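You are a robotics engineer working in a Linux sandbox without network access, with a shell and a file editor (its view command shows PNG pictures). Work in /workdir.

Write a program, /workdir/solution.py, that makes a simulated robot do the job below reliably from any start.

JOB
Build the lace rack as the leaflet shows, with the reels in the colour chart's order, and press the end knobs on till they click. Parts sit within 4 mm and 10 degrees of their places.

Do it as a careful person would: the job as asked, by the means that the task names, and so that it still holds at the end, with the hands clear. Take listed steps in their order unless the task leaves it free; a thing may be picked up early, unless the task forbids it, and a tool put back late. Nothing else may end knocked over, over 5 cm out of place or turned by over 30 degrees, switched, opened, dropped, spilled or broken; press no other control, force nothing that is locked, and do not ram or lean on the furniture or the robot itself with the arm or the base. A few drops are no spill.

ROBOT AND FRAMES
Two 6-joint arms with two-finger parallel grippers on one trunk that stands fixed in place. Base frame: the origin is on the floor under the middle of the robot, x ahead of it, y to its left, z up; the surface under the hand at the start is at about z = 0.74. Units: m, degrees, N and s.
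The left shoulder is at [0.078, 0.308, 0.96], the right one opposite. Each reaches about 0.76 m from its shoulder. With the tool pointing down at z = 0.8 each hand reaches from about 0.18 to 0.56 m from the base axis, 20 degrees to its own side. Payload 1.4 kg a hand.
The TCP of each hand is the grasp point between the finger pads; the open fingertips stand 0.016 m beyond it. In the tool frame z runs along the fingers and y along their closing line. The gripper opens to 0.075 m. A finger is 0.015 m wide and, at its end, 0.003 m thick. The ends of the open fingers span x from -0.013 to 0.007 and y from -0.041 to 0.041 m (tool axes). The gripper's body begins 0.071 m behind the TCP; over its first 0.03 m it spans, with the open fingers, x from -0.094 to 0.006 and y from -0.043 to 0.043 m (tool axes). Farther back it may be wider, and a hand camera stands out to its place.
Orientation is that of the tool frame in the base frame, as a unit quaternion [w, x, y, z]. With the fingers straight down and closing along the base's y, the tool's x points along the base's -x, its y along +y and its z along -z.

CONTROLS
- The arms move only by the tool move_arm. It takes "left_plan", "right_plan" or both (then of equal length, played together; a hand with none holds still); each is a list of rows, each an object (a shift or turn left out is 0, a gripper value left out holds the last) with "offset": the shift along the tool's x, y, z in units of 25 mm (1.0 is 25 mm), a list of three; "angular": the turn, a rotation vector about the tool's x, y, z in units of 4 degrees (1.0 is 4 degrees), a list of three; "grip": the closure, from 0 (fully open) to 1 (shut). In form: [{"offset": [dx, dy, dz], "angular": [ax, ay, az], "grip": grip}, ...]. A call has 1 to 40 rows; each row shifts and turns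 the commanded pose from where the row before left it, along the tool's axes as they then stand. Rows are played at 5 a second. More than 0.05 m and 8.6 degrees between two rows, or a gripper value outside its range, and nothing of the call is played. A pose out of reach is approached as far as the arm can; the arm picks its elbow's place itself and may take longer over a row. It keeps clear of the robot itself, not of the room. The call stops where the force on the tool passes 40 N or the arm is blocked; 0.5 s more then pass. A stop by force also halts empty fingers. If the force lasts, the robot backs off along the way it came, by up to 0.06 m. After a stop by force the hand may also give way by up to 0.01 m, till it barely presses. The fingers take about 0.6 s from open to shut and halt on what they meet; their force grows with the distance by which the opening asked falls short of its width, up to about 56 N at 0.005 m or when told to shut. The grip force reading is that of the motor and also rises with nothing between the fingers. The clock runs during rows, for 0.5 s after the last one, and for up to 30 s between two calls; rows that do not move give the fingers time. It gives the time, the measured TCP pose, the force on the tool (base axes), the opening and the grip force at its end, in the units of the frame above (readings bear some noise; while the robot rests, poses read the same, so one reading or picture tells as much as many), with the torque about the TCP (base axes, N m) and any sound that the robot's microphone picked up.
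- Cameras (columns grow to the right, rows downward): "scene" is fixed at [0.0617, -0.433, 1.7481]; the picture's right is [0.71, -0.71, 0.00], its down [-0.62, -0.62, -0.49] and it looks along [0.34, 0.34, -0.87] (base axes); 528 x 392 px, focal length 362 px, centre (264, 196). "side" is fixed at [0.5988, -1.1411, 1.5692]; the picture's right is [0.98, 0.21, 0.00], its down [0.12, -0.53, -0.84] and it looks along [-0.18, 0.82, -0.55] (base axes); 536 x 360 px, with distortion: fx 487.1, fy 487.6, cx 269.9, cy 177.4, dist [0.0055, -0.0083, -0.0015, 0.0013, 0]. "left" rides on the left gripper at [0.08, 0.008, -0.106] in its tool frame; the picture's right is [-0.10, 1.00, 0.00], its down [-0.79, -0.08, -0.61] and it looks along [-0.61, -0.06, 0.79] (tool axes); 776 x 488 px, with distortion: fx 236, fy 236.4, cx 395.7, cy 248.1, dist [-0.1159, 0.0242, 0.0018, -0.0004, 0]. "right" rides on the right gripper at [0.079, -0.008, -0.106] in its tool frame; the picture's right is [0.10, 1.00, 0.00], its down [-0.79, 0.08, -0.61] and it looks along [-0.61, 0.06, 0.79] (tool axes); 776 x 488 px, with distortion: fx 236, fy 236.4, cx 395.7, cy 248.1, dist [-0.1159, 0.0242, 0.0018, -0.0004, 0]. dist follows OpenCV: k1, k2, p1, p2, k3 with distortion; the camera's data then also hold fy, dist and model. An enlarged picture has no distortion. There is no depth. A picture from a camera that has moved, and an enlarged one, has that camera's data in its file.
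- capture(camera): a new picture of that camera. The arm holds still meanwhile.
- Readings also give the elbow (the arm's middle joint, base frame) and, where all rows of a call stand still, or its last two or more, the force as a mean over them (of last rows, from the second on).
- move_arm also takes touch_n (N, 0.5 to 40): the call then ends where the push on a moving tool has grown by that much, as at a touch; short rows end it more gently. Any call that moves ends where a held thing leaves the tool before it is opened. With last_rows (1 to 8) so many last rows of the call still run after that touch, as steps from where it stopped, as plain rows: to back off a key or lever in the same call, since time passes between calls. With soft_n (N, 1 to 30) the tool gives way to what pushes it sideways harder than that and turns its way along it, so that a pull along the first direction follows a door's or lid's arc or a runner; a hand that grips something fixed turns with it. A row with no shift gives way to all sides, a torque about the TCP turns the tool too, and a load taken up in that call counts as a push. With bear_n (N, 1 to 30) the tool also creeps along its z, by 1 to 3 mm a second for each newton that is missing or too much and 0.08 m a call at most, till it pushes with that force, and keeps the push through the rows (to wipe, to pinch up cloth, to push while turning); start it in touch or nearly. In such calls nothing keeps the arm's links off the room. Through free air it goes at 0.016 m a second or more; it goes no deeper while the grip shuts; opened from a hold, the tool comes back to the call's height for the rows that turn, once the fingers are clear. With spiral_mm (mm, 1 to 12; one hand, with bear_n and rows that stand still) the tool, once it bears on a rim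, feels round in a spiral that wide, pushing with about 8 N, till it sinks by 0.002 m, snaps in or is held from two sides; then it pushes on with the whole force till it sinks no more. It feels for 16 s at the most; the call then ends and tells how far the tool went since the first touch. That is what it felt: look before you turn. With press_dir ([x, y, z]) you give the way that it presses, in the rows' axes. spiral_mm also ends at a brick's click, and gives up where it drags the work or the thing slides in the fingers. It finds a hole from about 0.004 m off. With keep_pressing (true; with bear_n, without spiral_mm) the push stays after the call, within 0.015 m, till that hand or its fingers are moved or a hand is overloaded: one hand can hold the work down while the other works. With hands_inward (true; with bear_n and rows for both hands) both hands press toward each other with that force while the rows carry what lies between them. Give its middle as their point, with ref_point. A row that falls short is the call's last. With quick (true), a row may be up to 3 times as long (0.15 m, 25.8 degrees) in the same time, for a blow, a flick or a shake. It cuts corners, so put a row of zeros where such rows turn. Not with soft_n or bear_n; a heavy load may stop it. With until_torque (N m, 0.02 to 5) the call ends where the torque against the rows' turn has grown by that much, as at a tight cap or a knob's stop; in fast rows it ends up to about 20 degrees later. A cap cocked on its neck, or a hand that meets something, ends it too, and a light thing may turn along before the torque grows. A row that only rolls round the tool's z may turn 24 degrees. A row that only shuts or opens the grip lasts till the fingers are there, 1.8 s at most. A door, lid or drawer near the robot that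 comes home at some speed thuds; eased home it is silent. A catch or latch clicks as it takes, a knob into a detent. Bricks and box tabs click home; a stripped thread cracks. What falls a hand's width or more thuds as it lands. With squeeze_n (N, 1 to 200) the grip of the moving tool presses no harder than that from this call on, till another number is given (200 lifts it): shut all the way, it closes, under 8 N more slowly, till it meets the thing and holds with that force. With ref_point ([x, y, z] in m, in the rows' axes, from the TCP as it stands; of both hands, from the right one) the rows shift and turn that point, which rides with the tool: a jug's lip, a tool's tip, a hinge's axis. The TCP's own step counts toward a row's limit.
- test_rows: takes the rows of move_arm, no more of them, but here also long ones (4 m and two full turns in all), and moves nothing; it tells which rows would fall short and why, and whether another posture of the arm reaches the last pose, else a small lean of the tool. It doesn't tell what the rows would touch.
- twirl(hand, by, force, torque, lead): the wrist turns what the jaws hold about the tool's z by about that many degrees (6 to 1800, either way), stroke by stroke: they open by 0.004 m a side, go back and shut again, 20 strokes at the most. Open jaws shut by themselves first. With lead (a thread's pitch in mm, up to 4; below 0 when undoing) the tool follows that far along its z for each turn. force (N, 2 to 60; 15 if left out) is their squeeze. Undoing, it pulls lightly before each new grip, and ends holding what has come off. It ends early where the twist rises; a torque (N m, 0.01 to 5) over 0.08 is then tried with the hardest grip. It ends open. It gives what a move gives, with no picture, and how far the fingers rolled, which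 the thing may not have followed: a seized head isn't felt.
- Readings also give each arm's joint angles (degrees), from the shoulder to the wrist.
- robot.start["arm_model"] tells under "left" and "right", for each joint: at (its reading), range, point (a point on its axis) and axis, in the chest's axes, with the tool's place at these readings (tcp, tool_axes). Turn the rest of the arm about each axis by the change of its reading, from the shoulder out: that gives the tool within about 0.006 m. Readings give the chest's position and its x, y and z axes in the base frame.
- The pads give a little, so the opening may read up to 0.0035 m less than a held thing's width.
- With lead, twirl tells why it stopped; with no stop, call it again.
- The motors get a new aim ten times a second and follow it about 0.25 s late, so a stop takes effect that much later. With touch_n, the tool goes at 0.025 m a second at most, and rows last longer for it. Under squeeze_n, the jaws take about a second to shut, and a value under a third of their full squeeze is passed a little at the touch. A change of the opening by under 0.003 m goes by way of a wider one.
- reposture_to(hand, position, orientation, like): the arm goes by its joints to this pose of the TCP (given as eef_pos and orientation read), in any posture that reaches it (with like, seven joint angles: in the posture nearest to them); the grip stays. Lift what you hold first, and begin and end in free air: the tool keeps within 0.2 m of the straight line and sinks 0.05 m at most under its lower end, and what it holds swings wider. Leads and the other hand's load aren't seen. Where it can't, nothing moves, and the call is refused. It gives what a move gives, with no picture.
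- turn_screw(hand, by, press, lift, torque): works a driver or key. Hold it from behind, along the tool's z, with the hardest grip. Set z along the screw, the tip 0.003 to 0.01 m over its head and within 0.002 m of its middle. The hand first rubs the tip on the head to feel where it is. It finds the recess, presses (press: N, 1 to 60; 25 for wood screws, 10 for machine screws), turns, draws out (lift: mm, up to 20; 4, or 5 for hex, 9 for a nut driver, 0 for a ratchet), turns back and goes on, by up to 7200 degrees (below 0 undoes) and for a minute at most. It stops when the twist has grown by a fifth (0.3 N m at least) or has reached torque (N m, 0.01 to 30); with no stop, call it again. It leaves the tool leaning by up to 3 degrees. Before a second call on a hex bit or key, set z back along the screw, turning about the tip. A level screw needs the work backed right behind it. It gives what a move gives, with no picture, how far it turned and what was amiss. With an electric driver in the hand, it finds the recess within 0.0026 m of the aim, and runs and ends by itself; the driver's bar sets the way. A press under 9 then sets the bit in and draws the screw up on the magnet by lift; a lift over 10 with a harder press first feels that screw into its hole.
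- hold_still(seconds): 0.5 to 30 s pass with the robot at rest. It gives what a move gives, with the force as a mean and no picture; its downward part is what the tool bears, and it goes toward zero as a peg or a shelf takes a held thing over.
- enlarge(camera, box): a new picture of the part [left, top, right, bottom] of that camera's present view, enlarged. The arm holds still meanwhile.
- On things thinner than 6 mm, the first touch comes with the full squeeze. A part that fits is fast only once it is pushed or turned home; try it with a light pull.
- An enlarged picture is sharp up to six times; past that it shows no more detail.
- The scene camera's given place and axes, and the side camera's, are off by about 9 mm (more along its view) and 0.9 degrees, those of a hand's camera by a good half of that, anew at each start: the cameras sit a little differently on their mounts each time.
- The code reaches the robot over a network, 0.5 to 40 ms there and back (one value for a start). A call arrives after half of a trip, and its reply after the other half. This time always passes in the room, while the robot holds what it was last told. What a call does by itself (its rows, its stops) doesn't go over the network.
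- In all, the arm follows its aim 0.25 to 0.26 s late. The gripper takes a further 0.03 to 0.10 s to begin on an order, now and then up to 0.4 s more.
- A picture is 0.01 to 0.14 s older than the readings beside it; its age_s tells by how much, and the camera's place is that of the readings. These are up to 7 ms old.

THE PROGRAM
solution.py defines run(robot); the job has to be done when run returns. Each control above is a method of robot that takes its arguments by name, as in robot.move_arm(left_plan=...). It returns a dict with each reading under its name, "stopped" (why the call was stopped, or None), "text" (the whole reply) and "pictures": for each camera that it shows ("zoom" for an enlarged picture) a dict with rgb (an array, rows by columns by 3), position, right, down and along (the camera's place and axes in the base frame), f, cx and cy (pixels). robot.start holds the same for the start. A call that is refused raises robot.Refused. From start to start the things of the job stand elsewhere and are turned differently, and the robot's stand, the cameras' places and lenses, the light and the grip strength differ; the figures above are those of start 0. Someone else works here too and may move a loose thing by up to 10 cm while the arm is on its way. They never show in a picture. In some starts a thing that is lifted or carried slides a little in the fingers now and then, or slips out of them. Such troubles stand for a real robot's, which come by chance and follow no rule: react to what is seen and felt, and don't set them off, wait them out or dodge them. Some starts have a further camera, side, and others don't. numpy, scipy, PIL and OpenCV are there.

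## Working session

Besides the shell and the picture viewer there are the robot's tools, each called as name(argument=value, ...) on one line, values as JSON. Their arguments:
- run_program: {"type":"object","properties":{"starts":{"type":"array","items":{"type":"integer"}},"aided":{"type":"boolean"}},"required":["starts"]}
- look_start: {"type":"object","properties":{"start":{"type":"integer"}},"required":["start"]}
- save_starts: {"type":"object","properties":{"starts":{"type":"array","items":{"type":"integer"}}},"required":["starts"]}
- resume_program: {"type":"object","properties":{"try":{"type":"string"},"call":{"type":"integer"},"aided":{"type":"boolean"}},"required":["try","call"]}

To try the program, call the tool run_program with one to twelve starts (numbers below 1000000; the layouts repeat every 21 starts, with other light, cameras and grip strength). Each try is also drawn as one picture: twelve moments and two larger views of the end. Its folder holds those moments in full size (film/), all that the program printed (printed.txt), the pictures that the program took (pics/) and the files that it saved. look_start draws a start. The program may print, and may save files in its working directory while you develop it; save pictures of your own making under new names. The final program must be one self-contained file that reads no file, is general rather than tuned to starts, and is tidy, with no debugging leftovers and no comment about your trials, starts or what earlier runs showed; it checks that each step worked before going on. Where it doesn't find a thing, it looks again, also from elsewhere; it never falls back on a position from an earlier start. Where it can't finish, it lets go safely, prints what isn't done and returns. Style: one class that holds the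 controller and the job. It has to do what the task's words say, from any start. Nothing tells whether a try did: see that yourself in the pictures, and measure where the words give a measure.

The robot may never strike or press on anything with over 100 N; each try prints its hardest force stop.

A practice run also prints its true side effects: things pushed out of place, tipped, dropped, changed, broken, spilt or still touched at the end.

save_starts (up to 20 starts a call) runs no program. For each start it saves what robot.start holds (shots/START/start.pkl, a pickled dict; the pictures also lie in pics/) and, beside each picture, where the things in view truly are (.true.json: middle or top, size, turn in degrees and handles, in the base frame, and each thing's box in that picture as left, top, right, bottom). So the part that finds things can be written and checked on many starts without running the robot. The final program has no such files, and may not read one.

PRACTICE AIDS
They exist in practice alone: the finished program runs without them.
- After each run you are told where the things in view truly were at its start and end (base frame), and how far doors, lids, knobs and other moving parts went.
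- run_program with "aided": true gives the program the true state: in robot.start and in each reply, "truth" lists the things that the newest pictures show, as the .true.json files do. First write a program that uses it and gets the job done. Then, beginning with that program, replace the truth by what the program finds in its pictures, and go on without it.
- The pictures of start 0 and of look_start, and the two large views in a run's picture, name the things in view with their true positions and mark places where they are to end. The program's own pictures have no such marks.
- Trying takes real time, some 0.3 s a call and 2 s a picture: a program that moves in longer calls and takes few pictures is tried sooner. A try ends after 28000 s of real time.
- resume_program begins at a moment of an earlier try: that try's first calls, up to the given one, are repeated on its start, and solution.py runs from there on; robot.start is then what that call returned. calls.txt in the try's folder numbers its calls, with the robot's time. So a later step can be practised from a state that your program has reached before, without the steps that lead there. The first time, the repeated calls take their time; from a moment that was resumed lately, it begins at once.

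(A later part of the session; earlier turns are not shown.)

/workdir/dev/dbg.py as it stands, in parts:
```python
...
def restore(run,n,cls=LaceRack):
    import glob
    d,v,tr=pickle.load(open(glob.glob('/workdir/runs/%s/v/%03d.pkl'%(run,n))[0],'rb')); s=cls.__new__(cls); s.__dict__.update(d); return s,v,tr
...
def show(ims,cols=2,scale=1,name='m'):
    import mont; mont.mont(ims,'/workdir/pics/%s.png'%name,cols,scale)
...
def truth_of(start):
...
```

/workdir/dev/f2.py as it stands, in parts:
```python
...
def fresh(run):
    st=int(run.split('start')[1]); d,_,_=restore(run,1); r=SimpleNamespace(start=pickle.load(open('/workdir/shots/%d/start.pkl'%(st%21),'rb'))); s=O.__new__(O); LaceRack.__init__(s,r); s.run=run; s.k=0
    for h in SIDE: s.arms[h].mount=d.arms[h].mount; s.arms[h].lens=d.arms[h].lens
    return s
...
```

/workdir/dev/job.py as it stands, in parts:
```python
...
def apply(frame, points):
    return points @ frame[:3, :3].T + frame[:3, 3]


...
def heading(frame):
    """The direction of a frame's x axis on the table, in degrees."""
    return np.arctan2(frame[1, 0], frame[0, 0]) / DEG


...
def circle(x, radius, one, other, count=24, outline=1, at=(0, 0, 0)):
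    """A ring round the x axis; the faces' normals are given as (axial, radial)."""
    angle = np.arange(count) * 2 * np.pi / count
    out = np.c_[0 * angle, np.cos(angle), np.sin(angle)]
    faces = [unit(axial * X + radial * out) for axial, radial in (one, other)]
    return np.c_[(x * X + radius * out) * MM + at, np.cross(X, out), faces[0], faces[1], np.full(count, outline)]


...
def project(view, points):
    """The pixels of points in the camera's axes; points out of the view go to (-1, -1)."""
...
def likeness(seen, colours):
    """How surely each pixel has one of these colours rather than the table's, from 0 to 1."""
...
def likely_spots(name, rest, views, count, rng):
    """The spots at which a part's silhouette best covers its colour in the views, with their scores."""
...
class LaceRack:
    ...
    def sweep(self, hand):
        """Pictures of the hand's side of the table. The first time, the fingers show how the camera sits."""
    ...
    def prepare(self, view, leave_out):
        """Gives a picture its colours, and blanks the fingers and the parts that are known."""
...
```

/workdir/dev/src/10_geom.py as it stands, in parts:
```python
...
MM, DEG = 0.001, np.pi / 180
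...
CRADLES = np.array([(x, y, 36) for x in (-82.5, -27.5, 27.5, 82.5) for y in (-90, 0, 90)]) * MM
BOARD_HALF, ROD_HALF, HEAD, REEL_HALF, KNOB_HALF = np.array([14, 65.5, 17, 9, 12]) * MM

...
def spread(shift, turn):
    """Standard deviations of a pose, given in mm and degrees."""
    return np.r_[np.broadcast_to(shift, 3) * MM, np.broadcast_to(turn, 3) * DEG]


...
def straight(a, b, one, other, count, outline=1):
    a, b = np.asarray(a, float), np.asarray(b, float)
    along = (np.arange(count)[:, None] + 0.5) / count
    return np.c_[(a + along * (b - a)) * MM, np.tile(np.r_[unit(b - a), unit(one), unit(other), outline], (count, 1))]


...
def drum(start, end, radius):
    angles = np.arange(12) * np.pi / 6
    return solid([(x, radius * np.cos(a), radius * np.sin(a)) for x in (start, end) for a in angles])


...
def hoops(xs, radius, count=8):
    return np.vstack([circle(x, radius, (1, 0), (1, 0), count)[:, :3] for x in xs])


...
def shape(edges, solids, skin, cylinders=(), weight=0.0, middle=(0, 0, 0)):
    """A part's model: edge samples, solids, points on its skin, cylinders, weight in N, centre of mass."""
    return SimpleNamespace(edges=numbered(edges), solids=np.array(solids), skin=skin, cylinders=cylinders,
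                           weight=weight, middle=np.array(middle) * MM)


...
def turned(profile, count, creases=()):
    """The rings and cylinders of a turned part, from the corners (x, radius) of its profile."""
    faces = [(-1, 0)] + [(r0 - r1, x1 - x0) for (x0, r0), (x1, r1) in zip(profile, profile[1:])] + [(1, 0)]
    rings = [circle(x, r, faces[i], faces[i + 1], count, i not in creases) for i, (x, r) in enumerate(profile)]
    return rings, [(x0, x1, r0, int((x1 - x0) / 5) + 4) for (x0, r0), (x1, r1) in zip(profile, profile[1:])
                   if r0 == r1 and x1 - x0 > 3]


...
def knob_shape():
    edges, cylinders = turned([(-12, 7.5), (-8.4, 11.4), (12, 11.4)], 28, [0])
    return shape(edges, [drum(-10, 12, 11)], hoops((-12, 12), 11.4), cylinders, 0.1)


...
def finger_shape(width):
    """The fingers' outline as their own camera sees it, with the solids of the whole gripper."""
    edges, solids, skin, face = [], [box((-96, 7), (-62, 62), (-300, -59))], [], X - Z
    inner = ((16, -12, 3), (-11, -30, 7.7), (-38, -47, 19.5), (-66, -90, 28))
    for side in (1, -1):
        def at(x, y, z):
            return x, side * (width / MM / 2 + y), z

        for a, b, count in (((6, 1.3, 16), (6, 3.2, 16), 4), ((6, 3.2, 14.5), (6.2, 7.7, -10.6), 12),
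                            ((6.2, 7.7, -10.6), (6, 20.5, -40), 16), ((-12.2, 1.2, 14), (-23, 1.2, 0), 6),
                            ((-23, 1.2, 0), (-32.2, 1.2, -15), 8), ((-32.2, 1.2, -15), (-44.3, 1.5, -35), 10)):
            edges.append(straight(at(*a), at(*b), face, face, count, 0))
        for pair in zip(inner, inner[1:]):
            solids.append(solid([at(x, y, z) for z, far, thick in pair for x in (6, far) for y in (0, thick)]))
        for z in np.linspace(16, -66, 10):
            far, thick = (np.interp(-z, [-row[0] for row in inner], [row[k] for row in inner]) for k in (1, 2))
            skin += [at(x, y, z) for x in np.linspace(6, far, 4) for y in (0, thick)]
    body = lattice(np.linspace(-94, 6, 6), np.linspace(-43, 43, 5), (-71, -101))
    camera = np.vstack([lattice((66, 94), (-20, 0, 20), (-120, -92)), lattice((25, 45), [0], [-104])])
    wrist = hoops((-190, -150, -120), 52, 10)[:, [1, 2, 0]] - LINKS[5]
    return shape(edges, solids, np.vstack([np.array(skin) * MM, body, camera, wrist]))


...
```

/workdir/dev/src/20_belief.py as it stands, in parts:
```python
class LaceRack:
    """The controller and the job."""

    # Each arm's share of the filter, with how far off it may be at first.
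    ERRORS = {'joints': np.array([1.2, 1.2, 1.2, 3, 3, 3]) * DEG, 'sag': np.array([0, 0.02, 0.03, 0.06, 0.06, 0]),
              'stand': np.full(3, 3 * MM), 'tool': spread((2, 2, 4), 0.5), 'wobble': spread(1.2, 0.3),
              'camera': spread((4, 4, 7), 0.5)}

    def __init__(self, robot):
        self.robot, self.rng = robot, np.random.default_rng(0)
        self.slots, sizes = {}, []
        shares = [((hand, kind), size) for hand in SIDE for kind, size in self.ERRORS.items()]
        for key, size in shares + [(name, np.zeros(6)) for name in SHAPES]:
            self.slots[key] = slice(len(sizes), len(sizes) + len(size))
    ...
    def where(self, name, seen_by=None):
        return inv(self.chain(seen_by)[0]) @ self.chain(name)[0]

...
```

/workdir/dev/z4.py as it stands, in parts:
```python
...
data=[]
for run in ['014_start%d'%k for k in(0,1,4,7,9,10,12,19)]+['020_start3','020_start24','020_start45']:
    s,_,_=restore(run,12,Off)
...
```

```bash
cd /workdir; cat dev/src/50_job.py
```

```text
    # ------------------------------------------------------------ taking and letting go

    def ease(self, hand, tool, points, solids):
        """How comfortable a tool pose is: below 0 it is out of reach or hits something."""
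        reach = leeway(self.joints_for(hand, tool)) / 15
        room = distance(apply(tool, points), solids).min() / (8 * MM) if reach > 0 else reach
        return min(reach, room, 1) * (1.2 + 0.15 * min(abs(reach), 2) - 0.4 * tool[2, 2])

    def best_turn(self, hand, name, frames, hold, width):
        """The turn of a part in itself with which a hold is easiest at all these poses, and its ease."""
        points, solids = finger_shape(width).skin, self.solids([name] + (REELS if self.arms[hand].held else []))
        eases = [min(self.ease(hand, frame @ turn @ hold, points, solids) for frame in frames) for turn in turns(name)]
        return turns(name)[int(np.argmax(eases))], max(eases)

    def pick(self, hand, name, holds, width):
        """Takes a part with the easiest of these tool poses in its axes, turned as its symmetry allows."""
        arm = self.arms[hand]
        self.grip(hand, max(width + 20 * MM, 26 * MM))
        options = [self.best_turn(hand, name, [self.where(name)], hold, arm.width) + (hold,) for hold in holds]
        turn, _, hold = max(options, key=lambda option: option[1])
        grasp = turn @ hold
        self.travel(hand, pose(70 * MM * Z) @ self.where(name) @ grasp)
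        self.look(hand, [name])
        self.line(hand, pose(25 * MM * Z) @ self.where(name) @ grasp)
        self.look(hand, [name])
        self.line(hand, self.where(name) @ grasp, 8 * MM)
        self.settle(hand, self.where(name) @ grasp, within=2 * MM)
        self.note('at grasp', name, gap(self.where(name) @ grasp, self.where(hand)), self.grip(hand, 0))
        arm.held = name
        self.attach(name, hand, inv(grasp), np.array([1, 0, 1, 0, 1, 0]))
        self.loosen(name, spread((1, 0.5, 1), (1.5, 2.5, 1.5)), self.where(hand))
        self.line(hand, pose(45 * MM * Z) @ self.where(hand), 10 * MM)
        self.look(hand, [name])

    def note(self, *words):
        pass

    def tool_for(self, hand, parent, local):
        """The tool pose that puts the held part at a pose in a parent's axes."""
        return self.where(parent) @ local @ self.where(hand, self.arms[hand].held)

    def turn_for(self, hand, parent, *places):
        """The turn of the held part in itself that is easiest for the arm at these places."""
        arm = self.arms[hand]
        frames = [self.where(parent) @ place for place in places]
        return self.best_turn(hand, arm.held, frames, self.where(hand, arm.held), arm.width)[0]

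    def let_go(self, hand, parent, doubt, width):
        arm = self.arms[hand]
        name, arm.held = arm.held, None
        self.attach(name, parent)
        self.loosen(name, doubt)
        self.grip(hand, width)

    def watch(self, hand, point, yaw, tilt, away):
        """Points a hand's camera at a point from this far away, leaning more if the arm is too short."""
        camera = self.arms[hand].mount[:3, 3] + away * spin(Y, -18)[:3, 2]
        tools = [downward(point, yaw, tilt + more) @ pose(-camera) for more in (0, 6, 12, 18)]
        self.travel(hand, max(tools, key=lambda tool: min(leeway(self.joints_for(hand, tool)), 10)))

    def miss(self, name, parent, local, point=(0, 0, 0)):
        """How far a point of a part is from where the pose local would put it, in the parent's axes."""
        return apply(self.where(name, parent), np.array(point)) - apply(local, np.array(point))

    def lead_to(self, hand, parent, local, pace=8 * MM, push=None):
        """Moves the held part straight to a pose in a parent's axes."""
        return self.line(hand, self.tool_for(hand, parent, local), pace, push)

    def line_up(self, hand, parent, local, point, across, within):
        """Corrects until the held part's leading point is in line."""
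        for _ in range(4):
            self.lead_to(hand, parent, local)
            miss = self.miss(self.arms[hand].held, parent, local, point)
            self.note('  line up', miss / MM)
            if norm(miss * across) < within:
                break

    # ------------------------------------------------------------ the steps

    def seat_upright(self):
        """Sets the low end's corner into the slot, draws it against the slot's end and lowers the rest."""
        def at(along, height, lean):
            return pose((SLOT, along * MM, WALL + height * MM)) @ spin(X, lean)

        home, both = pose((SLOT, 0, PLATE)), ['base', 'upright']
        self.watch('right', apply(self.where('base'), home[:3, 3] + 20 * MM * Z), 75, 45, 0.36)
        self.travel('left', self.tool_for('left', 'base', at(5, 30, 3)))
        for _ in range(4):
            for height in (16, 9.5):
                for hand in ('right', 'left'):
                    self.look(hand, both)
                self.line_up('left', 'base', at(5, height, 3), -0.1125 * Y, X, 0.8 * MM if height < 10 else 4 * MM)
            for step in (at(5, -2, 3), at(-6, -2, 3), at(-6, -9, -0.5), at(-2, -24, 0)):
                self.lead_to('left', 'base', step, 5 * MM, 0)
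            self.loosen('upright', spread(2, 3), self.where('left'))
            if self.look('right', both) == both and self.miss('upright', 'base', home)[2] < 5 * MM:
                break
            self.note('MISSED SLOT', gap(home, self.where('upright', 'base')))
            self.lead_to('left', 'base', at(5, 22, 3))
        else:
            raise Trouble('the upright does not go into the slot')
        self.lead_to('left', 'base', home, push=-15 * Z)
        self.line('left', self.where('left'), push=0)
        self.let_go('left', 'base', spread(1, 1), 50 * MM)
        self.put('upright', 'base', home, spread(0.4, 0.3))
        self.line('left', pose(80 * MM * Z) @ self.where('left'))
        if 'upright' not in self.look('right', both):
            raise Trouble('the upright is not in its place')

    def hang_rod(self, level, rod, depth, sag=0):
        """Notes that a rod lies this deep in its hole, where it has some play."""
        hole = pose(HOLES[level])
        self.put(rod, 'upright', hole @ spin(Y, sag) @ pose((depth - BOARD_HALF - ROD_HALF) * X),
                 spread((2.5, 0.3, 0.4), (0.1, 1.5, 1.5)), self.where('upright') @ hole)

    def take_head(self, rod, tilt):
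        """Grips the head of a rod in the upright from behind, with the fingers clear of the board."""
        corner = 6 * np.cos(tilt * DEG) + 16 * np.sin(tilt * DEG)
        hold = downward(np.array([-51.5 - corner, 0, 4]) * MM, 180, -tilt)
        self.grip('left', 40 * MM)
        grasp = self.best_turn('left', rod, [self.where(rod)], hold, 40 * MM)[0] @ hold
        near = self.where(rod) @ pose((-12 * MM, 0, 12 * MM)) @ grasp
        if norm(gap(self.where('left'), near)[:3]) < 0.1 and abs(self.where('left', rod)[1, 3]) < 20 * MM:
            self.line('left', near)
        else:
            self.travel('left', self.where(rod) @ pose((-35 * MM, 0, 35 * MM)) @ grasp)
            self.line('left', near)
        self.look('left', ['upright', rod])
        self.line('left', self.where(rod) @ grasp, 8 * MM)
        self.settle('left', self.where(rod) @ grasp)
        self.note('head', gap(self.where(rod) @ grasp, self.where('left')), self.grip('left', 0))

    def leave_head(self):
        self.grip('left', 40 * MM)
        self.line('left', self.where('upright') @ pose((-35 * MM, 0, 35 * MM)) @ self.where('left', 'upright'))

    def fit_rod(self, level, name):
        """Starts a rod in its hole, takes it again by its head and pushes it home."""
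        def at(depth):
            return pose(HOLES[level] + (depth * MM - BOARD_HALF - ROD_HALF) * X) @ turn

        turn = np.eye(4)
        turn = self.turn_for('left', 'upright', at(-40), at(38))
        self.watch('right', apply(self.where('upright'), HOLES[level] - 0.04 * X), 55, 30, 0.36)
        self.travel('left', self.tool_for('left', 'upright', at(-55)))
        parts = ['upright', 'base', name]
        for _ in range(4):
            self.look('left', parts)
            self.note('tip', self.miss(name, 'upright', at(0), ROD_HALF * X) / MM)
            self.look('right', ['upright', name])
            self.note('tip', self.miss(name, 'upright', at(0), ROD_HALF * X) / MM)
            self.true(name)
            self.lead_to('left', 'upright', at(-12))
            self.look('left', parts)
            self.note('tip', self.miss(name, 'upright', at(0), ROD_HALF * X) / MM)
            self.line_up('left', 'upright', at(-4), ROD_HALF * X, Y + Z, 1.2 * MM)
            self.lead_to('left', 'upright', at(20), 4 * MM, 0)
            self.note('by joints', self.miss(name, 'upright', at(0), ROD_HALF * X) / MM)
            self.loosen(name, spread(1, 1), self.where('left'))
            self.loosen('upright', spread(0, (0, 1.5, 0)))
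            self.look('left', parts)
            self.note('seen', self.miss(name, 'upright', at(0), ROD_HALF * X) / MM, gap(pose((SLOT, 0, PLATE)), self.where('upright', 'base')))
            if self.miss(name, 'upright', at(0), ROD_HALF * X)[0] > 9 * MM:
                break
            self.note('MISSED HOLE')
            self.lead_to('left', 'upright', at(-55))
            self.put('upright', 'base', pose((SLOT, 0, PLATE)), spread(0.4, 0.3))
        else:
            raise Trouble('the rod does not go into its hole')
        self.lead_to('left', 'upright', at(38), 6 * MM, 0)
        depth = self.miss(name, 'upright', at(0))[0]
        self.let_go('left', 'upright', spread(1, 1), 40 * MM)
        self.hang_rod(level, name, depth, -3)
        self.take_head(name, 35)
        self.arms['left'].held, turn = name, np.eye(4)
        self.attach(name, 'left')
        for depth in (42, 116):
            reply = self.lead_to('left', 'upright', at(depth), 8 * MM, 0)
            self.note('pushed', depth, gap(at(depth), self.where(name, 'upright')), reply['left_force'])
        self.lead_to('left', 'upright', at(114), push=2 * self.where('upright')[:3, 0])
        self.lead_to('left', 'upright', at(114.5), push=0)
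        self.arms['left'].held = None
        self.hang_rod(level, name, 114 * MM)
        self.leave_head()
        self.look('left', ['upright', name])
        self.note('home', gap(at(114), self.where(name, 'upright')))
        self.true(name)
        self.true('upright')

    def thread_reel(self, level, name):
        """Threads a reel on a rod, as far as the fingers allow."""
        def at(depth):
            return pose((ROD_HALF + REEL_HALF - depth * MM) * X) @ turn

        rod, turn, count = RODS[level], np.eye(4), CHART[level].index(name)
        depth = 86 - 18 * count - 9
        turn = self.turn_for('right', rod, at(-25), at(depth))
        self.travel('right', self.tool_for('right', rod, at(-25)))
        parts = ['upright', rod, name]
        for _ in range(4):
            self.loosen(rod, spread((1, 0, 0), (0, 1, 0.7)), self.where('upright') @ pose(HOLES[level]))
            self.look('right', parts)
            self.note('bore', self.miss(name, rod, at(0)) / MM)
            self.lead_to('right', rod, at(-12))
            self.look('left', [rod, name])
            self.note('bore left', self.miss(name, rod, at(0)) / MM)
            self.look('right', [rod, name])
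            self.note('bore', self.miss(name, rod, at(0)) / MM)
            self.true(name)
            self.true(rod)
            self.line_up('right', rod, at(-4), (0, 0, 0), Y + Z, 1.2 * MM)
            self.lead_to('right', rod, at(22), 5 * MM, 0)
            self.note('by joints', self.miss(name, rod, at(0)) / MM)
            if self.miss(name, rod, at(0))[0] < -15 * MM:
                break
            self.note('MISSED ROD')
            self.lead_to('right', rod, at(-25))
        else:
            raise Trouble('the reel does not go on its rod')
        reply = self.lead_to('right', rod, at(depth), 8 * MM, 0)
        self.note('by joints', self.miss(name, rod, at(depth)) / MM, reply['right_force'])
        self.let_go('right', rod, spread(2, 3), 25 * MM)
        self.line('right', self.where('right') @ pose(-35 * MM * Z))
        for i, reel in enumerate(CHART[level][:count + 1]):
            along = 86 - 18 * i - 9 * (i == count)
            self.put(reel, rod, pose((ROD_HALF + REEL_HALF - along * MM, 0, -1.4 * MM)), spread((3, 0.7, 0.7), 3))
        self.look('right', ['upright'] + list(CHART[level][count::-1]) + [rod])
        for reel in CHART[level][:count + 1]:
            self.note('  on rod', reel, self.where(reel, 'upright')[:3, 3] / MM)
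        self.true(name)
        self.true(rod)

    def set_down(self, hand, place):
        """Stands the knob that a hand holds on the table."""
        name = self.arms[hand].held
        frame = pose(place) @ rests(name)[0]
        frame = frame @ self.turn_for(hand, None, frame)
        self.travel(hand, self.tool_for(hand, None, pose(40 * MM * Z) @ frame))
        self.look(hand, ['base', name])
        self.lead_to(hand, None, pose(-2 * MM * Z) @ frame, push=0)
        self.let_go(hand, None, spread(1, 1), 45 * MM)
        self.put(name, None, frame, spread((3, 3, 0.5), 0.2), pose(place))
        self.line(hand, pose(50 * MM * Z) @ self.where(hand))
        self.look(hand, [name])

    def press_knob(self, level, name):
        """Starts a knob on a rod and presses it on, against the other hand on the rod's head."""
        def at(depth, up=0):
            return pose((ROD_HALF + KNOB_HALF - depth * MM, 0, up * MM)) @ spin(Z, 180) @ turn

        rod, turn = RODS[level], np.eye(4)
        turn = self.turn_for('right', rod, at(-30), at(14))
        self.travel('right', self.tool_for('right', rod, at(-45, 26)))
        self.lead_to('right', rod, at(-20, 26))
        self.loosen(rod, spread((1, 0, 0), (0, 1, 0.7)), self.where('upright') @ pose(HOLES[level]))
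        last = [reel for reel in CHART[level][-1:] if self.parent.get(reel) == rod]
        self.look('left', ['upright', rod, name] + last)
        self.look('right', ['upright', 'base', name] + last + [rod])
        self.look('right', last + [rod, name], apply(self.where(rod), hoops([65], 38)))
        self.note('knob', self.miss(name, rod, at(0)) / MM, gap(at(-20, 26), self.where(name, rod)))
        self.lead_to('right', rod, at(-10))
        self.look('right', ['upright', name] + last)
        self.note('knob', self.miss(name, rod, at(0)) / MM)
        self.line_up('right', rod, at(-4), KNOB_HALF * X, Y + Z, 1 * MM)
        self.lead_to('right', rod, at(14), 4 * MM, 0)
        self.note('by joints', self.miss(name, rod, at(0)) / MM)
        self.true(rod)
        joints = {'left': self.arms['left'].joints, 'right': self.joints_for('right', self.tool_for('right', rod, at(14)))}
        along = self.where(rod)[:3, 0]
        for force in (3, 6, 10, 14, 18, 22, 26, 30, 0):
            reply = self.send(**{hand: self.rows_along(hand, [joints[hand]] * (4 if force else 12), force * SIDE[hand] * along) for hand in SIDE})
            self.note('press', force, self.miss(name, rod, at(0)) / MM, self.where('left', rod)[:3, 3] / MM, reply['left_force'], reply['right_force'])
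            if force in (10, 22, 0):
                self.look('left', ['upright'])
                self.true(rod)
            if 'click' in reply['text'] and force:
                self.send(**{hand: self.rows_along(hand, [joints[hand]] * 8, 0 * along) for hand in SIDE})
                break
        self.play('right', [joints['right']] * 4, 4 * along)
        self.note('pull', self.miss(name, rod, at(0)) / MM)
        self.play('right', [joints['right']] * 4, 0)
        self.let_go('right', rod, spread(2, 2), 45 * MM)
        self.put(name, rod, at(13), spread((4, 0.5, 0.5), 1))
        self.line('right', self.where('right') @ pose(-40 * MM * Z))
        self.leave_head()
        self.travel('right', self.where('upright') @ downward(HOLES[level] + (0.09, 0, 0.06), 90, 30))
        self.look('right', ['upright', name] + last)
        self.note('knob at', self.where(name, 'upright')[:3, 3] / MM)
        self.true(rod)


def turns(name):
    """The turns that leave a part as it is."""
    if name in ('base', 'upright'):
        return [np.eye(4)]
    rolls = [spin(X, angle) for angle in range(0, 360, 10)]
    return rolls + [spin(Z, 180) @ roll for roll in rolls if name in REELS]
```

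```bash
cd /workdir; cat dev/dbg.py; cat dev/build.py; cat dev/f2.py; cat dev/sv.py; cat solution.py; cat /tmp/f2.log | tail -80; ls runs
```

```text
"""dev wrapper: logs every picture with the filter's state, prints to trace.txt"""
import pickle, copy, time, os, traceback
from job import *
np.set_printoptions(suppress=True, precision=1, linewidth=170)
def mmdeg(v): return np.r_[v[:3]/MM, v[3:]/DEG]
class Spy:
    def __init__(s, r): s.r=r; s.start=r.start; s.Refused=r.Refused; s.last=r.start; s.truth=r.start.get('truth'); s.t=0; s.n=0
    def __getattr__(s, k):
        f=getattr(s.r,k)
        def g(**a):
            out=f(**a); s.n+=1; s.last=out; s.t=out.get('t',s.t)
            if out.get('truth'): s.truth=out['truth']
            if k not in('capture','enlarge'):
                ex=[l for l in out['text'].split('\n') if not l.startswith(('left_','right_','chest','t:','truth')) and 'joints allow' not in l]
                if ex: s.owner.say('  >>',ex)
            return out
        return g
class Dbg(LaceRack):
    def __init__(s, robot):
        spy=Spy(robot); spy.owner=s; s.log=open('trace.txt','a'); s.npic=0; os.makedirs('v',exist_ok=True); super().__init__(spy)
    def say(s,*a): print('%5.0f %3d'%(s.robot.t,s.robot.n),*a,file=s.log,flush=True)
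    def snap(s): return copy.deepcopy({k:v for k,v in s.__dict__.items() if k not in('robot','log')})
    def picture(s,hand,*a,**k):
        v=super().picture(hand,*a,**k); s.npic+=1; v.n=s.npic; d=s.snap()
        for arm in d['arms'].values(): arm.lens.rgb=np.zeros((488,776,0),np.uint8); arm.lens.blurred={}
        pickle.dump((d,v,s.robot.truth),open('v/%03d.pkl'%s.npic,'wb')); return v
    def match(s,view,name):
        T=s.where(name,(view.hand,'camera')); f=super().match(view,name)
        if f: s.say('   pic',getattr(view,'n',0),view.hand,'z%.1f'%(view.fx/236),name,'n',f.count,'sup %.2f sur %.1f'%(f.support,f.surprise),mmdeg(gap(T,f.pose)))
        else: s.say('   pic',getattr(view,'n',0),view.hand,name,'not in view')
        return f
    def true(s,name):
        key={'base':'base','upright':'upright'}.get(name,'rod' if name in RODS else 'reel' if name in REELS else 'knob')
        T=s.where(name); c=apply(T,np.array({'base':[0,0,.017],'upright':[0,0,.084]}.get(name,[0,0,0.])))
        ts=sorted([t for t in s.robot.truth or [] if key in t['name']],key=lambda t:norm(t['centre']-c))
        if ts: s.say('   truth',name,(np.array(ts[0]['centre'])/MM),'yaw',ts[0]['yaw'],'tilt',ts[0].get('tilt'),'| belief-truth',(c-ts[0]['centre'])/MM,'yaw %.1f'%heading(T))
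        return ts[0] if ts else None
def restore(run,n,cls=LaceRack):
    import glob
    d,v,tr=pickle.load(open(glob.glob('/workdir/runs/%s/v/%03d.pkl'%(run,n))[0],'rb')); s=cls.__new__(cls); s.__dict__.update(d); return s,v,tr
def overlay(v,fits):
    im=v.rgb.copy()
    for f in fits:
        if f:
            for p,g in zip(f.pixels,f.supports): cv2.circle(im,(int(p[0]*8),int(p[1]*8)),9,(0,255,0) if g>0.3 else (255,0,0),-1,cv2.LINE_AA,3)
    return im
def show(ims,cols=2,scale=1,name='m'):
    import mont; mont.mont(ims,'/workdir/pics/%s.png'%name,cols,scale)
import json, glob
def truth_of(start):
    th={}
    for f in glob.glob(f'/workdir/shots/{start%21}/**/*.true.json',recursive=True):
        d=json.load(open(f)); d=d if isinstance(d,list) else d.get('things',d)
        for t in d: th[(t['name'],tuple(np.round(t['centre'],2)))]=t
    g=lambda n:[t for (k,_),t in th.items() if n in k]; out={}
    for n in('base','upright'): t=g(n)[0]; out[n]=pose([*t['centre'][:2],TABLE])@spin(Z,t['yaw'])
    for n,t in zip(RODS,sorted(g('rod'),key=lambda t:t['centre'][0])): out[n]=pose(t['centre'])@spin(Z,(t['yaw']+90)%180-180)
    C=np.array([t['centre'] for t in g('reel')]); D=C[:,None]-C; m=(np.abs(norm(D,axis=2)-0.055)<0.004)&(D[...,1]>0); a=unit(D[m].mean(0)); u=np.cross(a,Z)
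    A_,U=C@a,C@u; grid=[['black','yellow','teal','green'],['blue','brown','purple','pink'],['grey','red','white','orange']]
    i=np.round((U-U.min())/0.09); j=np.round((A_.max()-A_)/0.055); o=(C-i[:,None]*0.09*u+j[:,None]*0.055*a).mean(0)
    for i in range(3):
        for j in range(4): out[grid[i][j]]=pose(o+i*0.09*u-j*0.055*a)@spin(Z,np.arctan2(a[1],a[0])/DEG)
    return out
class Off(Dbg):
    def say(s,*a):
        if s.verbose: print(*a)
    verbose=True
    def goto(s,run,n):
        d,v,_=restore(run,n)
        for h in SIDE: s.take_joints(h,d.arms[h].joints); s.arms[h].width=d.arms[h].width
        return v
def _note(s,*w): s.say(*[mmdeg(x) if isinstance(x,np.ndarray) and x.shape==(6,) else ('%.4f'%x if isinstance(x,float) else x) for x in w])
Dbg.note=_note
def _save(s,tag):
    d=s.snap(); pickle.dump((d,s.robot.n),open('ck_%s.pkl'%tag,'wb')); s.say('CHECKPOINT',tag,'call',s.robot.n); print('ck',tag,s.robot.n)
Dbg.save=_save
def load(robot,run,tag,cls=None):
    cls=cls or Dbg; s=cls.__new__(cls); d,n=pickle.load(open('/workdir/runs/%s/ck_%s.pkl'%(run,tag),'rb')); s.__dict__.update(d)
    s.robot=Spy(robot); s.robot.owner=s; s.robot.n=n; s.log=open('trace.txt','a'); os.makedirs('v',exist_ok=True); return s
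def cheat_survey(s,start):
    T=truth_of(start)
    for h in SIDE: s.park(h)
    for n in T: s.put(n,None,T[n],spread((1,1,0.3),(0.1,0.1,0.5)) if n in('base','upright') else spread(1,(0.1,0.5,1.5)))
    for h,k in SIDE.items():
        zs=[]; ws=[]
        for p,yaw,t in(([0.30,0.06*k,1.0],-10*k,10),([0.33,0.18*k,1.0],45*k,20),([0.29,0.40*k,1.01],5*k,10)):
            s.travel(h,downward(p,yaw,t)); v=s.picture(h)
            for n in('base','upright'): s.measure(v,n,0.6)
            zs.append(s.picture(h,apply(s.where(h),finger_shape(OPEN).edges[:,:3]),border=25))
        zs[-1].rgb=np.max([z.rgb for z in zs],0); s.measure(zs[-1],h)
        s.park(h)
import glob
open('/workdir/dev/job.py','w').write(''.join(open(f).read() for f in sorted(glob.glob('/workdir/dev/src/*.py'))))
from dbg import *
import sys
class O(Off):
    def grip(s,*a): pass
    def park(s,h): pass
    def travel(s,h,T): pass
    def picture(s,h,pts=None,b=0):
        s.k+=1; v=s.goto(s.run,s.k); v.joints,v.width=s.arms[h].joints,s.arms[h].width; return v
    def match(s,*a): return LaceRack.match(s,*a)
def fresh(run):
    st=int(run.split('start')[1]); d,_,_=restore(run,1); r=SimpleNamespace(start=pickle.load(open('/workdir/shots/%d/start.pkl'%(st%21),'rb'))); s=O.__new__(O); LaceRack.__init__(s,r); s.run=run; s.k=0
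    for h in SIDE: s.arms[h].mount=d.arms[h].mount; s.arms[h].lens=d.arms[h].lens
    return s
if __name__=='__main__':
  for st in [int(a) for a in sys.argv[2].split(',')]:
    s=fresh('%s_start%d'%(sys.argv[1],st)); s.verbose=len(sys.argv)>3; T=truth_of(st); t0=time.time(); s.survey(); out=[]
    for n in ['base','upright']+RODS+REELS:
        if n not in s.parent: out.append(n+' MISSING'); continue
        W=s.where(n); t=min([T[k] for k in (RODS if n in RODS else [n])],key=lambda t:norm(t[:3,3]-W[:3,3])); per=180 if n in REELS else 360
        out.append('%.0f/%.0f'%(norm(t[:3,3]-W[:3,3])/MM,(heading(W)-heading(t)+per/2)%per-per/2))
    print(st,' '.join(out),[(s.where(k)[:2,3]*1000).astype(int).tolist() for k in KNOBS if k in s.parent],'%.0fs'%(time.time()-t0))
from dbg import *
import sys
run=sys.argv[1]; ns=[int(x) for x in sys.argv[2].split(',')]; names=sys.argv[3].split(',') if len(sys.argv)>3 and sys.argv[3] else []
ims=[]
for n in ns:
    s,v,_=restore(run,n,Off); ims.append(overlay(v,[s.match(v,k) for k in names]))
show(ims,2 if len(ims)>1 else 1,float(sys.argv[4]) if len(sys.argv)>4 else 1)
import sys; sys.path.insert(0,'/workdir/dev')
from dbg import *
def run(robot):
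    s=Dbg(robot); cheat_survey(s,3)
    for k,p in zip(KNOBS,((0.238,0.290),(0.279,0.393))): s.put(k,None,pose((*p,TABLE))@rests(k)[0],spread((5,5,.5),.2),pose((*p,TABLE)))
    s.pick('left','upright',[downward(np.array([0,10,121])*MM,90,15)],0.028); s.seat_upright(); s.true('upright')
    for i in(0,1,2):
        s.pick('left',RODS[i],[downward(np.array([13,0,9])*MM,180,-20)],0.004); s.fit_rod(i,RODS[i])
    s.take_head(RODS[0],55)
    for n in CHART[0]:
        s.pick('right',n,[downward(np.array([0,0,26])*MM,90,0)@pose(3*MM*X)],0.017); s.thread_reel(0,n)
    s.leave_head()
    for i in(0,1):
        s.park('right')
        s.pick('left',KNOBS[i],[pose(-12*MM*X)@spin(Y,90+a) for a in(0,-20)],0.023); s.set_down('left',(0.33,-0.04,TABLE))
        s.take_head(RODS[i],55)
        s.pick('right',KNOBS[i],[pose(-12.5*MM*X)@spin(Y,90+33)],0.023); s.press_knob(i,KNOBS[i])
    s.park('left'); s.park('right')
  candidate first knob 0.5098 0.8854 [ 587.6 -154.8  -59.1]
  candidate first knob 0.4800 0.7588 [331.5 194.9  35.8]
  candidate first knob 0.4246 0.6906 [378.5 -61.1  25.1]
  candidate first knob 0.4204 0.8384 [324.5 173.6   6.4]
  candidate first knob 0.4136 0.9018 [449.4 352.4  -0.7]
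1 4/-1 1/-1 3/-0 3/-2 high rod MISSING 11/-1 12/-1 9/-1 10/-1 10/-1 9/-1 10/-1 11/-1 8/-1 11/-1 10/-1 10/-1 [[248, 488], [492, 318], [561, 349]] 14s
  candidate base 0.7311 1.6547 [387.6 144.2  87.4]
  candidate base 0.7163 1.1458 [395.1 142.5 263.4]
  candidate base 0.6428 0.9183 [372.3 129.9 160.5]
  candidate base 0.5033 0.8287 [365.1 170.1   0. ]
  candidate base 0.4831 0.7323 [288.9 147.4 274.7]
  candidate upright 0.5905 1.3666 [493.1 577.1 287.9]
  candidate upright 0.5618 1.1372 [503.2 577.8 107.4]
  candidate upright 0.4505 0.8080 [433.1 546.9 111.8]
  candidate upright 0.4000 0.7096 [414.3 469.3 187.6]
  candidate upright 0.3958 0.6897 [446.  379.4  60.2]
  candidate reels 0.3595 1.0312 [ 442.1 -203.1   88.4]
  candidate reels 0.2605 0.4210 [377.6 108.8 267.5]
  candidate reels 0.2158 0.3604 [219.5 -58.4 103.3]
  reel orange 0.0852 [ 8.5 44.2]
  reel pink 0.0687 [ 6.9 42.6]
  reel green 0.0931 [ 9.3 47.6]
  reel white 0.0544 [ 5.4 18.2]
  reel purple 0.0811 [ 8.1 44. ]
  reel teal 0.0730 [ 7.3 46.8]
  reel red 0.1302 [13.  47.5]
  reel brown 0.0538 [ 5.4 34.3]
  reel yellow 0.0903 [ 9.  68.8]
  reel grey 0.0625 [ 6.3 20.8]
  reel blue 0.0581 [ 5.8 53.5]
  reel black 0.0602 [ 6.  34.7]
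  candidate low rod 0.4449 1.1444 [568.1 393.4 261. ]
  candidate low rod 0.4080 0.9959 [568.9 404.5  79.4]
  candidate low rod 0.3890 1.0027 [513.8 399.6 263.5]
  candidate low rod 0.3885 1.0144 [456.4 408.3 260.2]
  candidate low rod 0.3479 0.8090 [564.2 360.9 264.1]
  candidate low rod 0.3264 0.6165 [ 743.2 -142.8  174.9]
  candidate low rod 0.3115 0.8114 [458.9 422.2  79. ]
  candidate low rod 0.3052 0.8014 [517.7 462.7 169.6]
  candidate low rod 0.3036 0.6359 [576.2 444.8  77.8]
  candidate first knob 0.7533 1.4052 [301.8 402.2 -18.5]
  candidate first knob 0.7440 1.3403 [360.1 482.8  16.8]
  candidate first knob 0.6859 1.4488 [524.8 274.6  65.3]
  candidate first knob 0.5343 0.9887 [440.7 449.3 -72.3]
  candidate first knob 0.4864 1.0484 [285.7  83.3 -16.6]
  candidate first knob 0.4833 0.9049 [ 675.8 -132.1   45.8]
  candidate first knob 0.4122 1.2807 [530.5  96.9  20.4]
  candidate first knob 0.4095 0.9404 [ 557.2 -101.1   11.6]
  candidate first knob 0.3990 0.8628 [497.7  98.8  10.2]
4 1/-1 4/-1 6/0 6/0 5/-0 3/-0 3/-0 2/-0 2/-0 2/-0 2/-0 2/-0 3/-0 2/-0 3/-0 2/-0 3/-0 [[525, 275], [300, 402], [360, 482]] 13s
  candidate base 0.4876 0.6988 [423.2  93.4  22.8]
  candidate base 0.4356 0.6307 [512.2 400.  314.2]
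  candidate base 0.4315 0.6682 [540. 444. 132.]
  candidate base 0.4069 0.5647 [451.3 384.5 149.6]
  candidate base 0.3726 0.6783 [656.9 457.2  99.2]
Traceback (most recent call last):
  File "/workdir/dev/f2.py", line 16, in <module>
    s=fresh('%s_start%d'%(sys.argv[1],st)); s.verbose=len(sys.argv)>3; T=truth_of(st); t0=time.time(); s.survey(); out=[]
                                                                                                       ~~~~~~~~^^
  File "/workdir/dev/job.py", line 950, in survey
    self.read_survey(views)
    ~~~~~~~~~~~~~~~~^^^^^^^
  File "/workdir/dev/job.py", line 957, in read_survey
    self.measure(view, 'base', 0.6)
    ~~~~~~~~~~~~^^^^^^^^^^^^^^^^^^^
  File "/workdir/dev/job.py", line 702, in measure
    fit = self.match(view, name)
  File "/workdir/dev/f2.py", line 9, in match
    def match(s,*a): return LaceRack.match(s,*a)
                            ~~~~~~~~~~~~~~^^^^^^
  File "/workdir/dev/job.py", line 680, in match
    placed, rates = self.relative(name, (view.hand, 'camera'))
                    ~~~~~~~~~~~~~^^^^^^^^^^^^^^^^^^^^^^^^^^^^^
  File "/workdir/dev/job.py", line 673, in relative
    (frame, rates), (origin, origin_rates) = self.chain(name), self.chain(seen_by)
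                                             ~~~~~~~~~~^^^^^^
  File "/workdir/dev/job.py", line 583, in chain
    parent, local = (self.parent[name], self.local[name]) if name in SHAPES else (name[0], self.arms[name[0]].mount)
                     ~~~~~~~~~~~^^^^^^
KeyError: 'base'
002_start0
003_start0
004_start3
005_start3
006_start19
006_start2
006_start3
007_start3
008_start12
008_start3
009_start12
009_start3
010_start2
010_start7
011_start3
012_start3
013_start12
013_start3
014_start0
014_start1
014_start10
014_start12
014_start19
014_start4
014_start7
014_start9
015_start3
016_start3
017_start3
018_start24
018_start3
018_start45
019_start24
019_start3
019_start45
020_start24
020_start3
020_start45
```

View /workdir/start0/pics/000_scene.png

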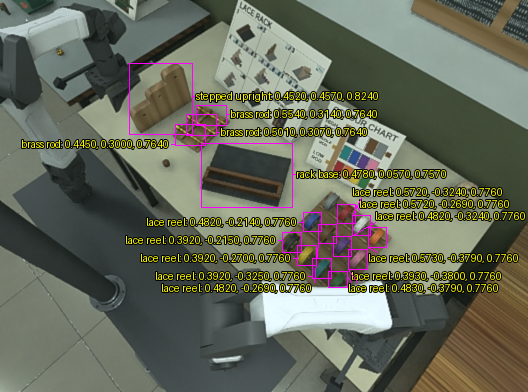

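```bash
cd /workdir; python3 - <<'E'
import re
p='dev/src/10_geom.py'; s=open(p).read()
old=s[s.index("    inner = ((16, -12, 3)"):s.index("            edges.append(straight(at(*a), at(*b), face, face, count, 0))")]
new='''    inner = ((16, -6, 3), (4, -16, 5), (-11, -27, 7.7), (-38, -45, 19.5), (-66, -90, 28))
    for side in (1, -1):
        def at(x, y, z):
            return x, side * (width / MM / 2 + y), z

        for a, b, count in (((6, 0.3, 16), (6, 3.07, 16), 4), ((6, 3.07, 16), (9.3, 5.9, -15.4), 14),
                            ((9.3, 5.9, -15.4), (12.6, 12.4, -40), 16), ((6, 0.3, 16), (-4.8, 0.3, 16), 5),
                            ((-4.8, 0.3, 16), (-16, 0.3, 4), 6), ((-16, 0.3, 4), (-26.5, 0.3, -12), 8),
                            ((-26.5, 0.3, -12), (-39.2, 0.3, -32), 10)):
'''
s=s.replace(old,new)
s=s.replace("np.array([14, 65.5, 17, 9, 12]) * MM","np.array([14, 65.5, 17, 9, 10.5]) * MM")
s=s.replace("turned([(-12, 7.5), (-8.4, 11.4), (12, 11.4)], 28, [0])\n    return shape(edges, [drum(-10, 12, 11)], hoops((-12, 12), 11.4), cylinders, 0.1)","turned([(-10.5, 7.5), (-6.5, 11.3), (10.5, 11.3)], 28, [0])\n    return shape(edges, [drum(-8.5, 10.5, 11)], hoops((-10.5, 10.5), 11.3), cylinders, 0.1)")
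open(p,'w').write(s)
p='dev/src/20_belief.py'; s=open(p).read()
s=s.replace("'tool': spread((2, 2, 4), 0.5)","'tool': spread((2, 2, 2), 0.5)")
open(p,'w').write(s)
E
python3 dev/build.py; cat dev/mont.py; cd dev; python3 - <<'E'
from dbg import *
ims=[]
for n in (1,3,5,7,9,11):
    s,v,_=restore('014_start7',n); ims.append(v.rgb)
show(ims,2,1)
E
```

```text
import sys,glob
from PIL import Image
def mont(files,out,cols=2,scale=1.0,rot=0):
    ims=[(Image.open(f) if isinstance(f,str) else Image.fromarray(f)).convert('RGB') for f in files]
    if rot: ims=[i.rotate(rot) for i in ims]
    w=max(i.size[0] for i in ims); h=max(i.size[1] for i in ims)
    rows=(len(ims)+cols-1)//cols
    W=Image.new('RGB',(w*cols,h*rows))
    for i,im in enumerate(ims): W.paste(im,((i%cols)*w,(i//cols)*h))
    if scale!=1: W=W.resize((int(W.size[0]*scale),int(W.size[1]*scale)),Image.LANCZOS)
    W.save(out)
if __name__=='__main__':
    d=glob.glob(f'/workdir/runs/{int(sys.argv[1]):03d}_*')[0]
    al=[f for f in sorted(glob.glob(d+"/pics/*.png")) if "/000_" not in f]; fs=[al[int(n)] for n in sys.argv[2].split(",")]
    mont(fs,'/workdir/pics/'+(sys.argv[5] if len(sys.argv)>5 else 'm')+'.png',int(sys.argv[3]) if len(sys.argv)>3 else 2,float(sys.argv[4]) if len(sys.argv)>4 else 1)
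```

View /workdir/pics/m.png

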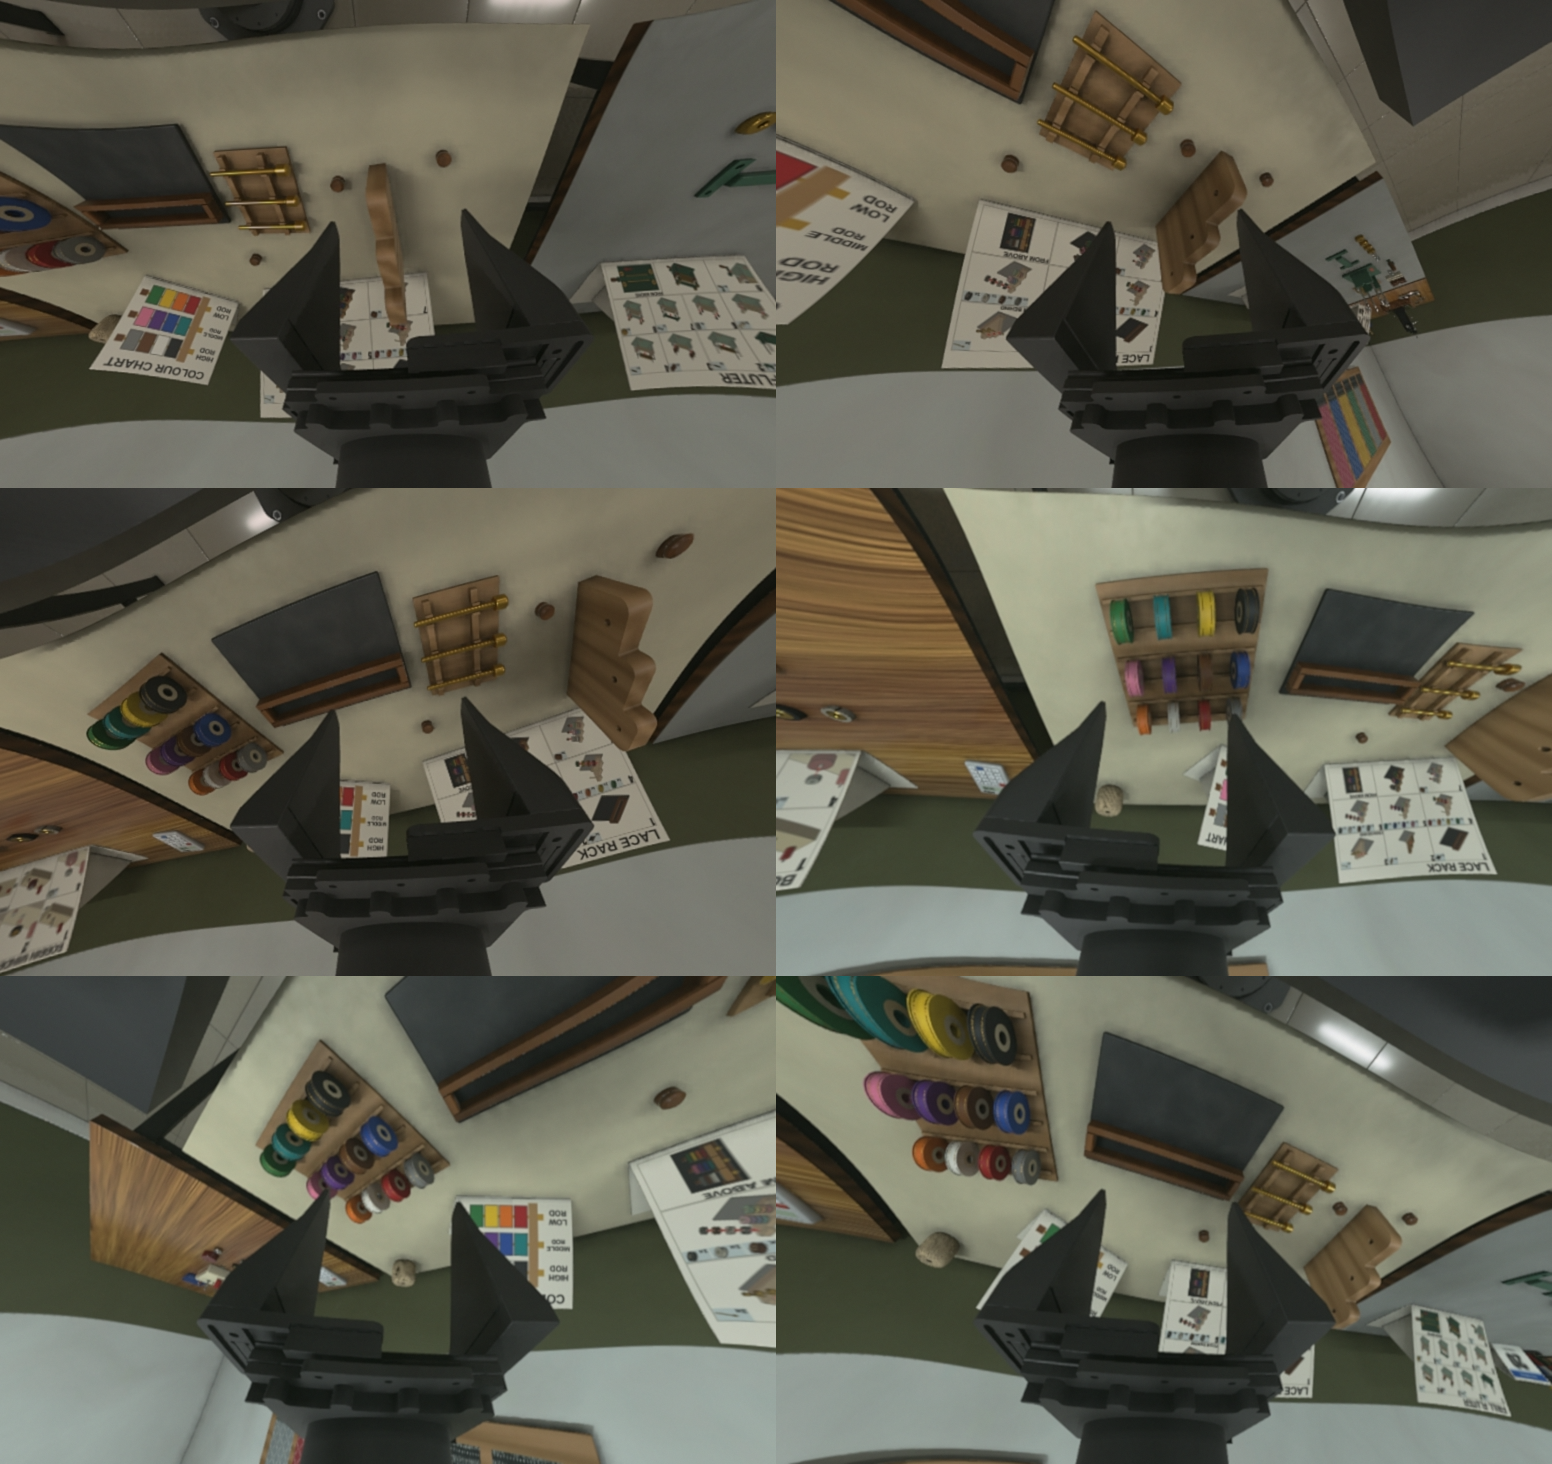

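```bash
cd /workdir/dev; cat > f3.py <<'E'
from f2 import *
ims=[]
for st in (7,0):
    s=fresh('014_start%d'%st); s.verbose=True; T=truth_of(st); print(T['base'][:2,3],heading(T['base']))
    views={h:s.sweep(h) for h in SIDE}
    print(s.arms['left'].table,s.arms['right'].table)
    for v in (views['left'][2],views['right'][2],views['right'][0]):
        s.prepare(v,[]); m=np.where(v.free,likeness(v.tints,FINISH['base']),0.3)
        im=np.repeat((m*255).astype(np.uint8)[...,None],3,2)
        px=project(v,apply(inv(v.camera)@T['base'],SHAPES['base'].edges[:,:3]))
        for p in px: cv2.circle(im,(int(p[0]),int(p[1])),1,(255,0,0),-1)
        ims.append(im)
        print([(round(a,2),(b*[1000,1000,1/DEG]).round()) for a,b in likely_spots('base',np.eye(4),[v],4,s.rng)])
show(ims,2,0.8)
E
python3 f3.py
```

```text
[ 0.4 -0.1] 178.0
[ 0.1 -0.2  4.7] [-0.  -0.2  4.9]
[(np.float64(0.6), array([344., -72., 184.])), (np.float64(0.58), array([357., -90., 344.])), (np.float64(0.56), array([366., -95., 116.])), (np.float64(0.52), array([ 360., -124.,  246.]))]
[(np.float64(0.65), array([372., -44.,  -4.])), (np.float64(0.57), array([374., -50., 181.])), (np.float64(0.56), array([353., -29., 137.])), (np.float64(0.43), array([323., -32., 229.]))]
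[(np.float64(0.56), array([376., -71., 172.])), (np.float64(0.54), array([ 394., -389.,  242.])), (np.float64(0.53), array([ 380., -362.,   60.])), (np.float64(0.51), array([378., -88., 337.]))]
[0.5 0.1] 29.000000000000004
[ 0.  -0.2  5.1] [-0.  -0.2  5.2]
[(np.float64(0.63), array([470.,  53., 208.])), (np.float64(0.63), array([472.,  49.,  28.])), (np.float64(0.55), array([458.,  40., 104.])), (np.float64(0.49), array([522.,  69.,  10.]))]
[(np.float64(0.56), array([467.,  51., 205.])), (np.float64(0.55), array([480.,  62.,  25.])), (np.float64(0.41), array([468.,   1., 115.])), (np.float64(0.4), array([521.,   4., 282.]))]
[(np.float64(0.47), array([ 471., -321.,  211.])), (np.float64(0.44), array([508.,  45.,  31.])), (np.float64(0.43), array([ 478., -299.,   32.])), (np.float64(0.42), array([503.,  33., 206.]))]
```

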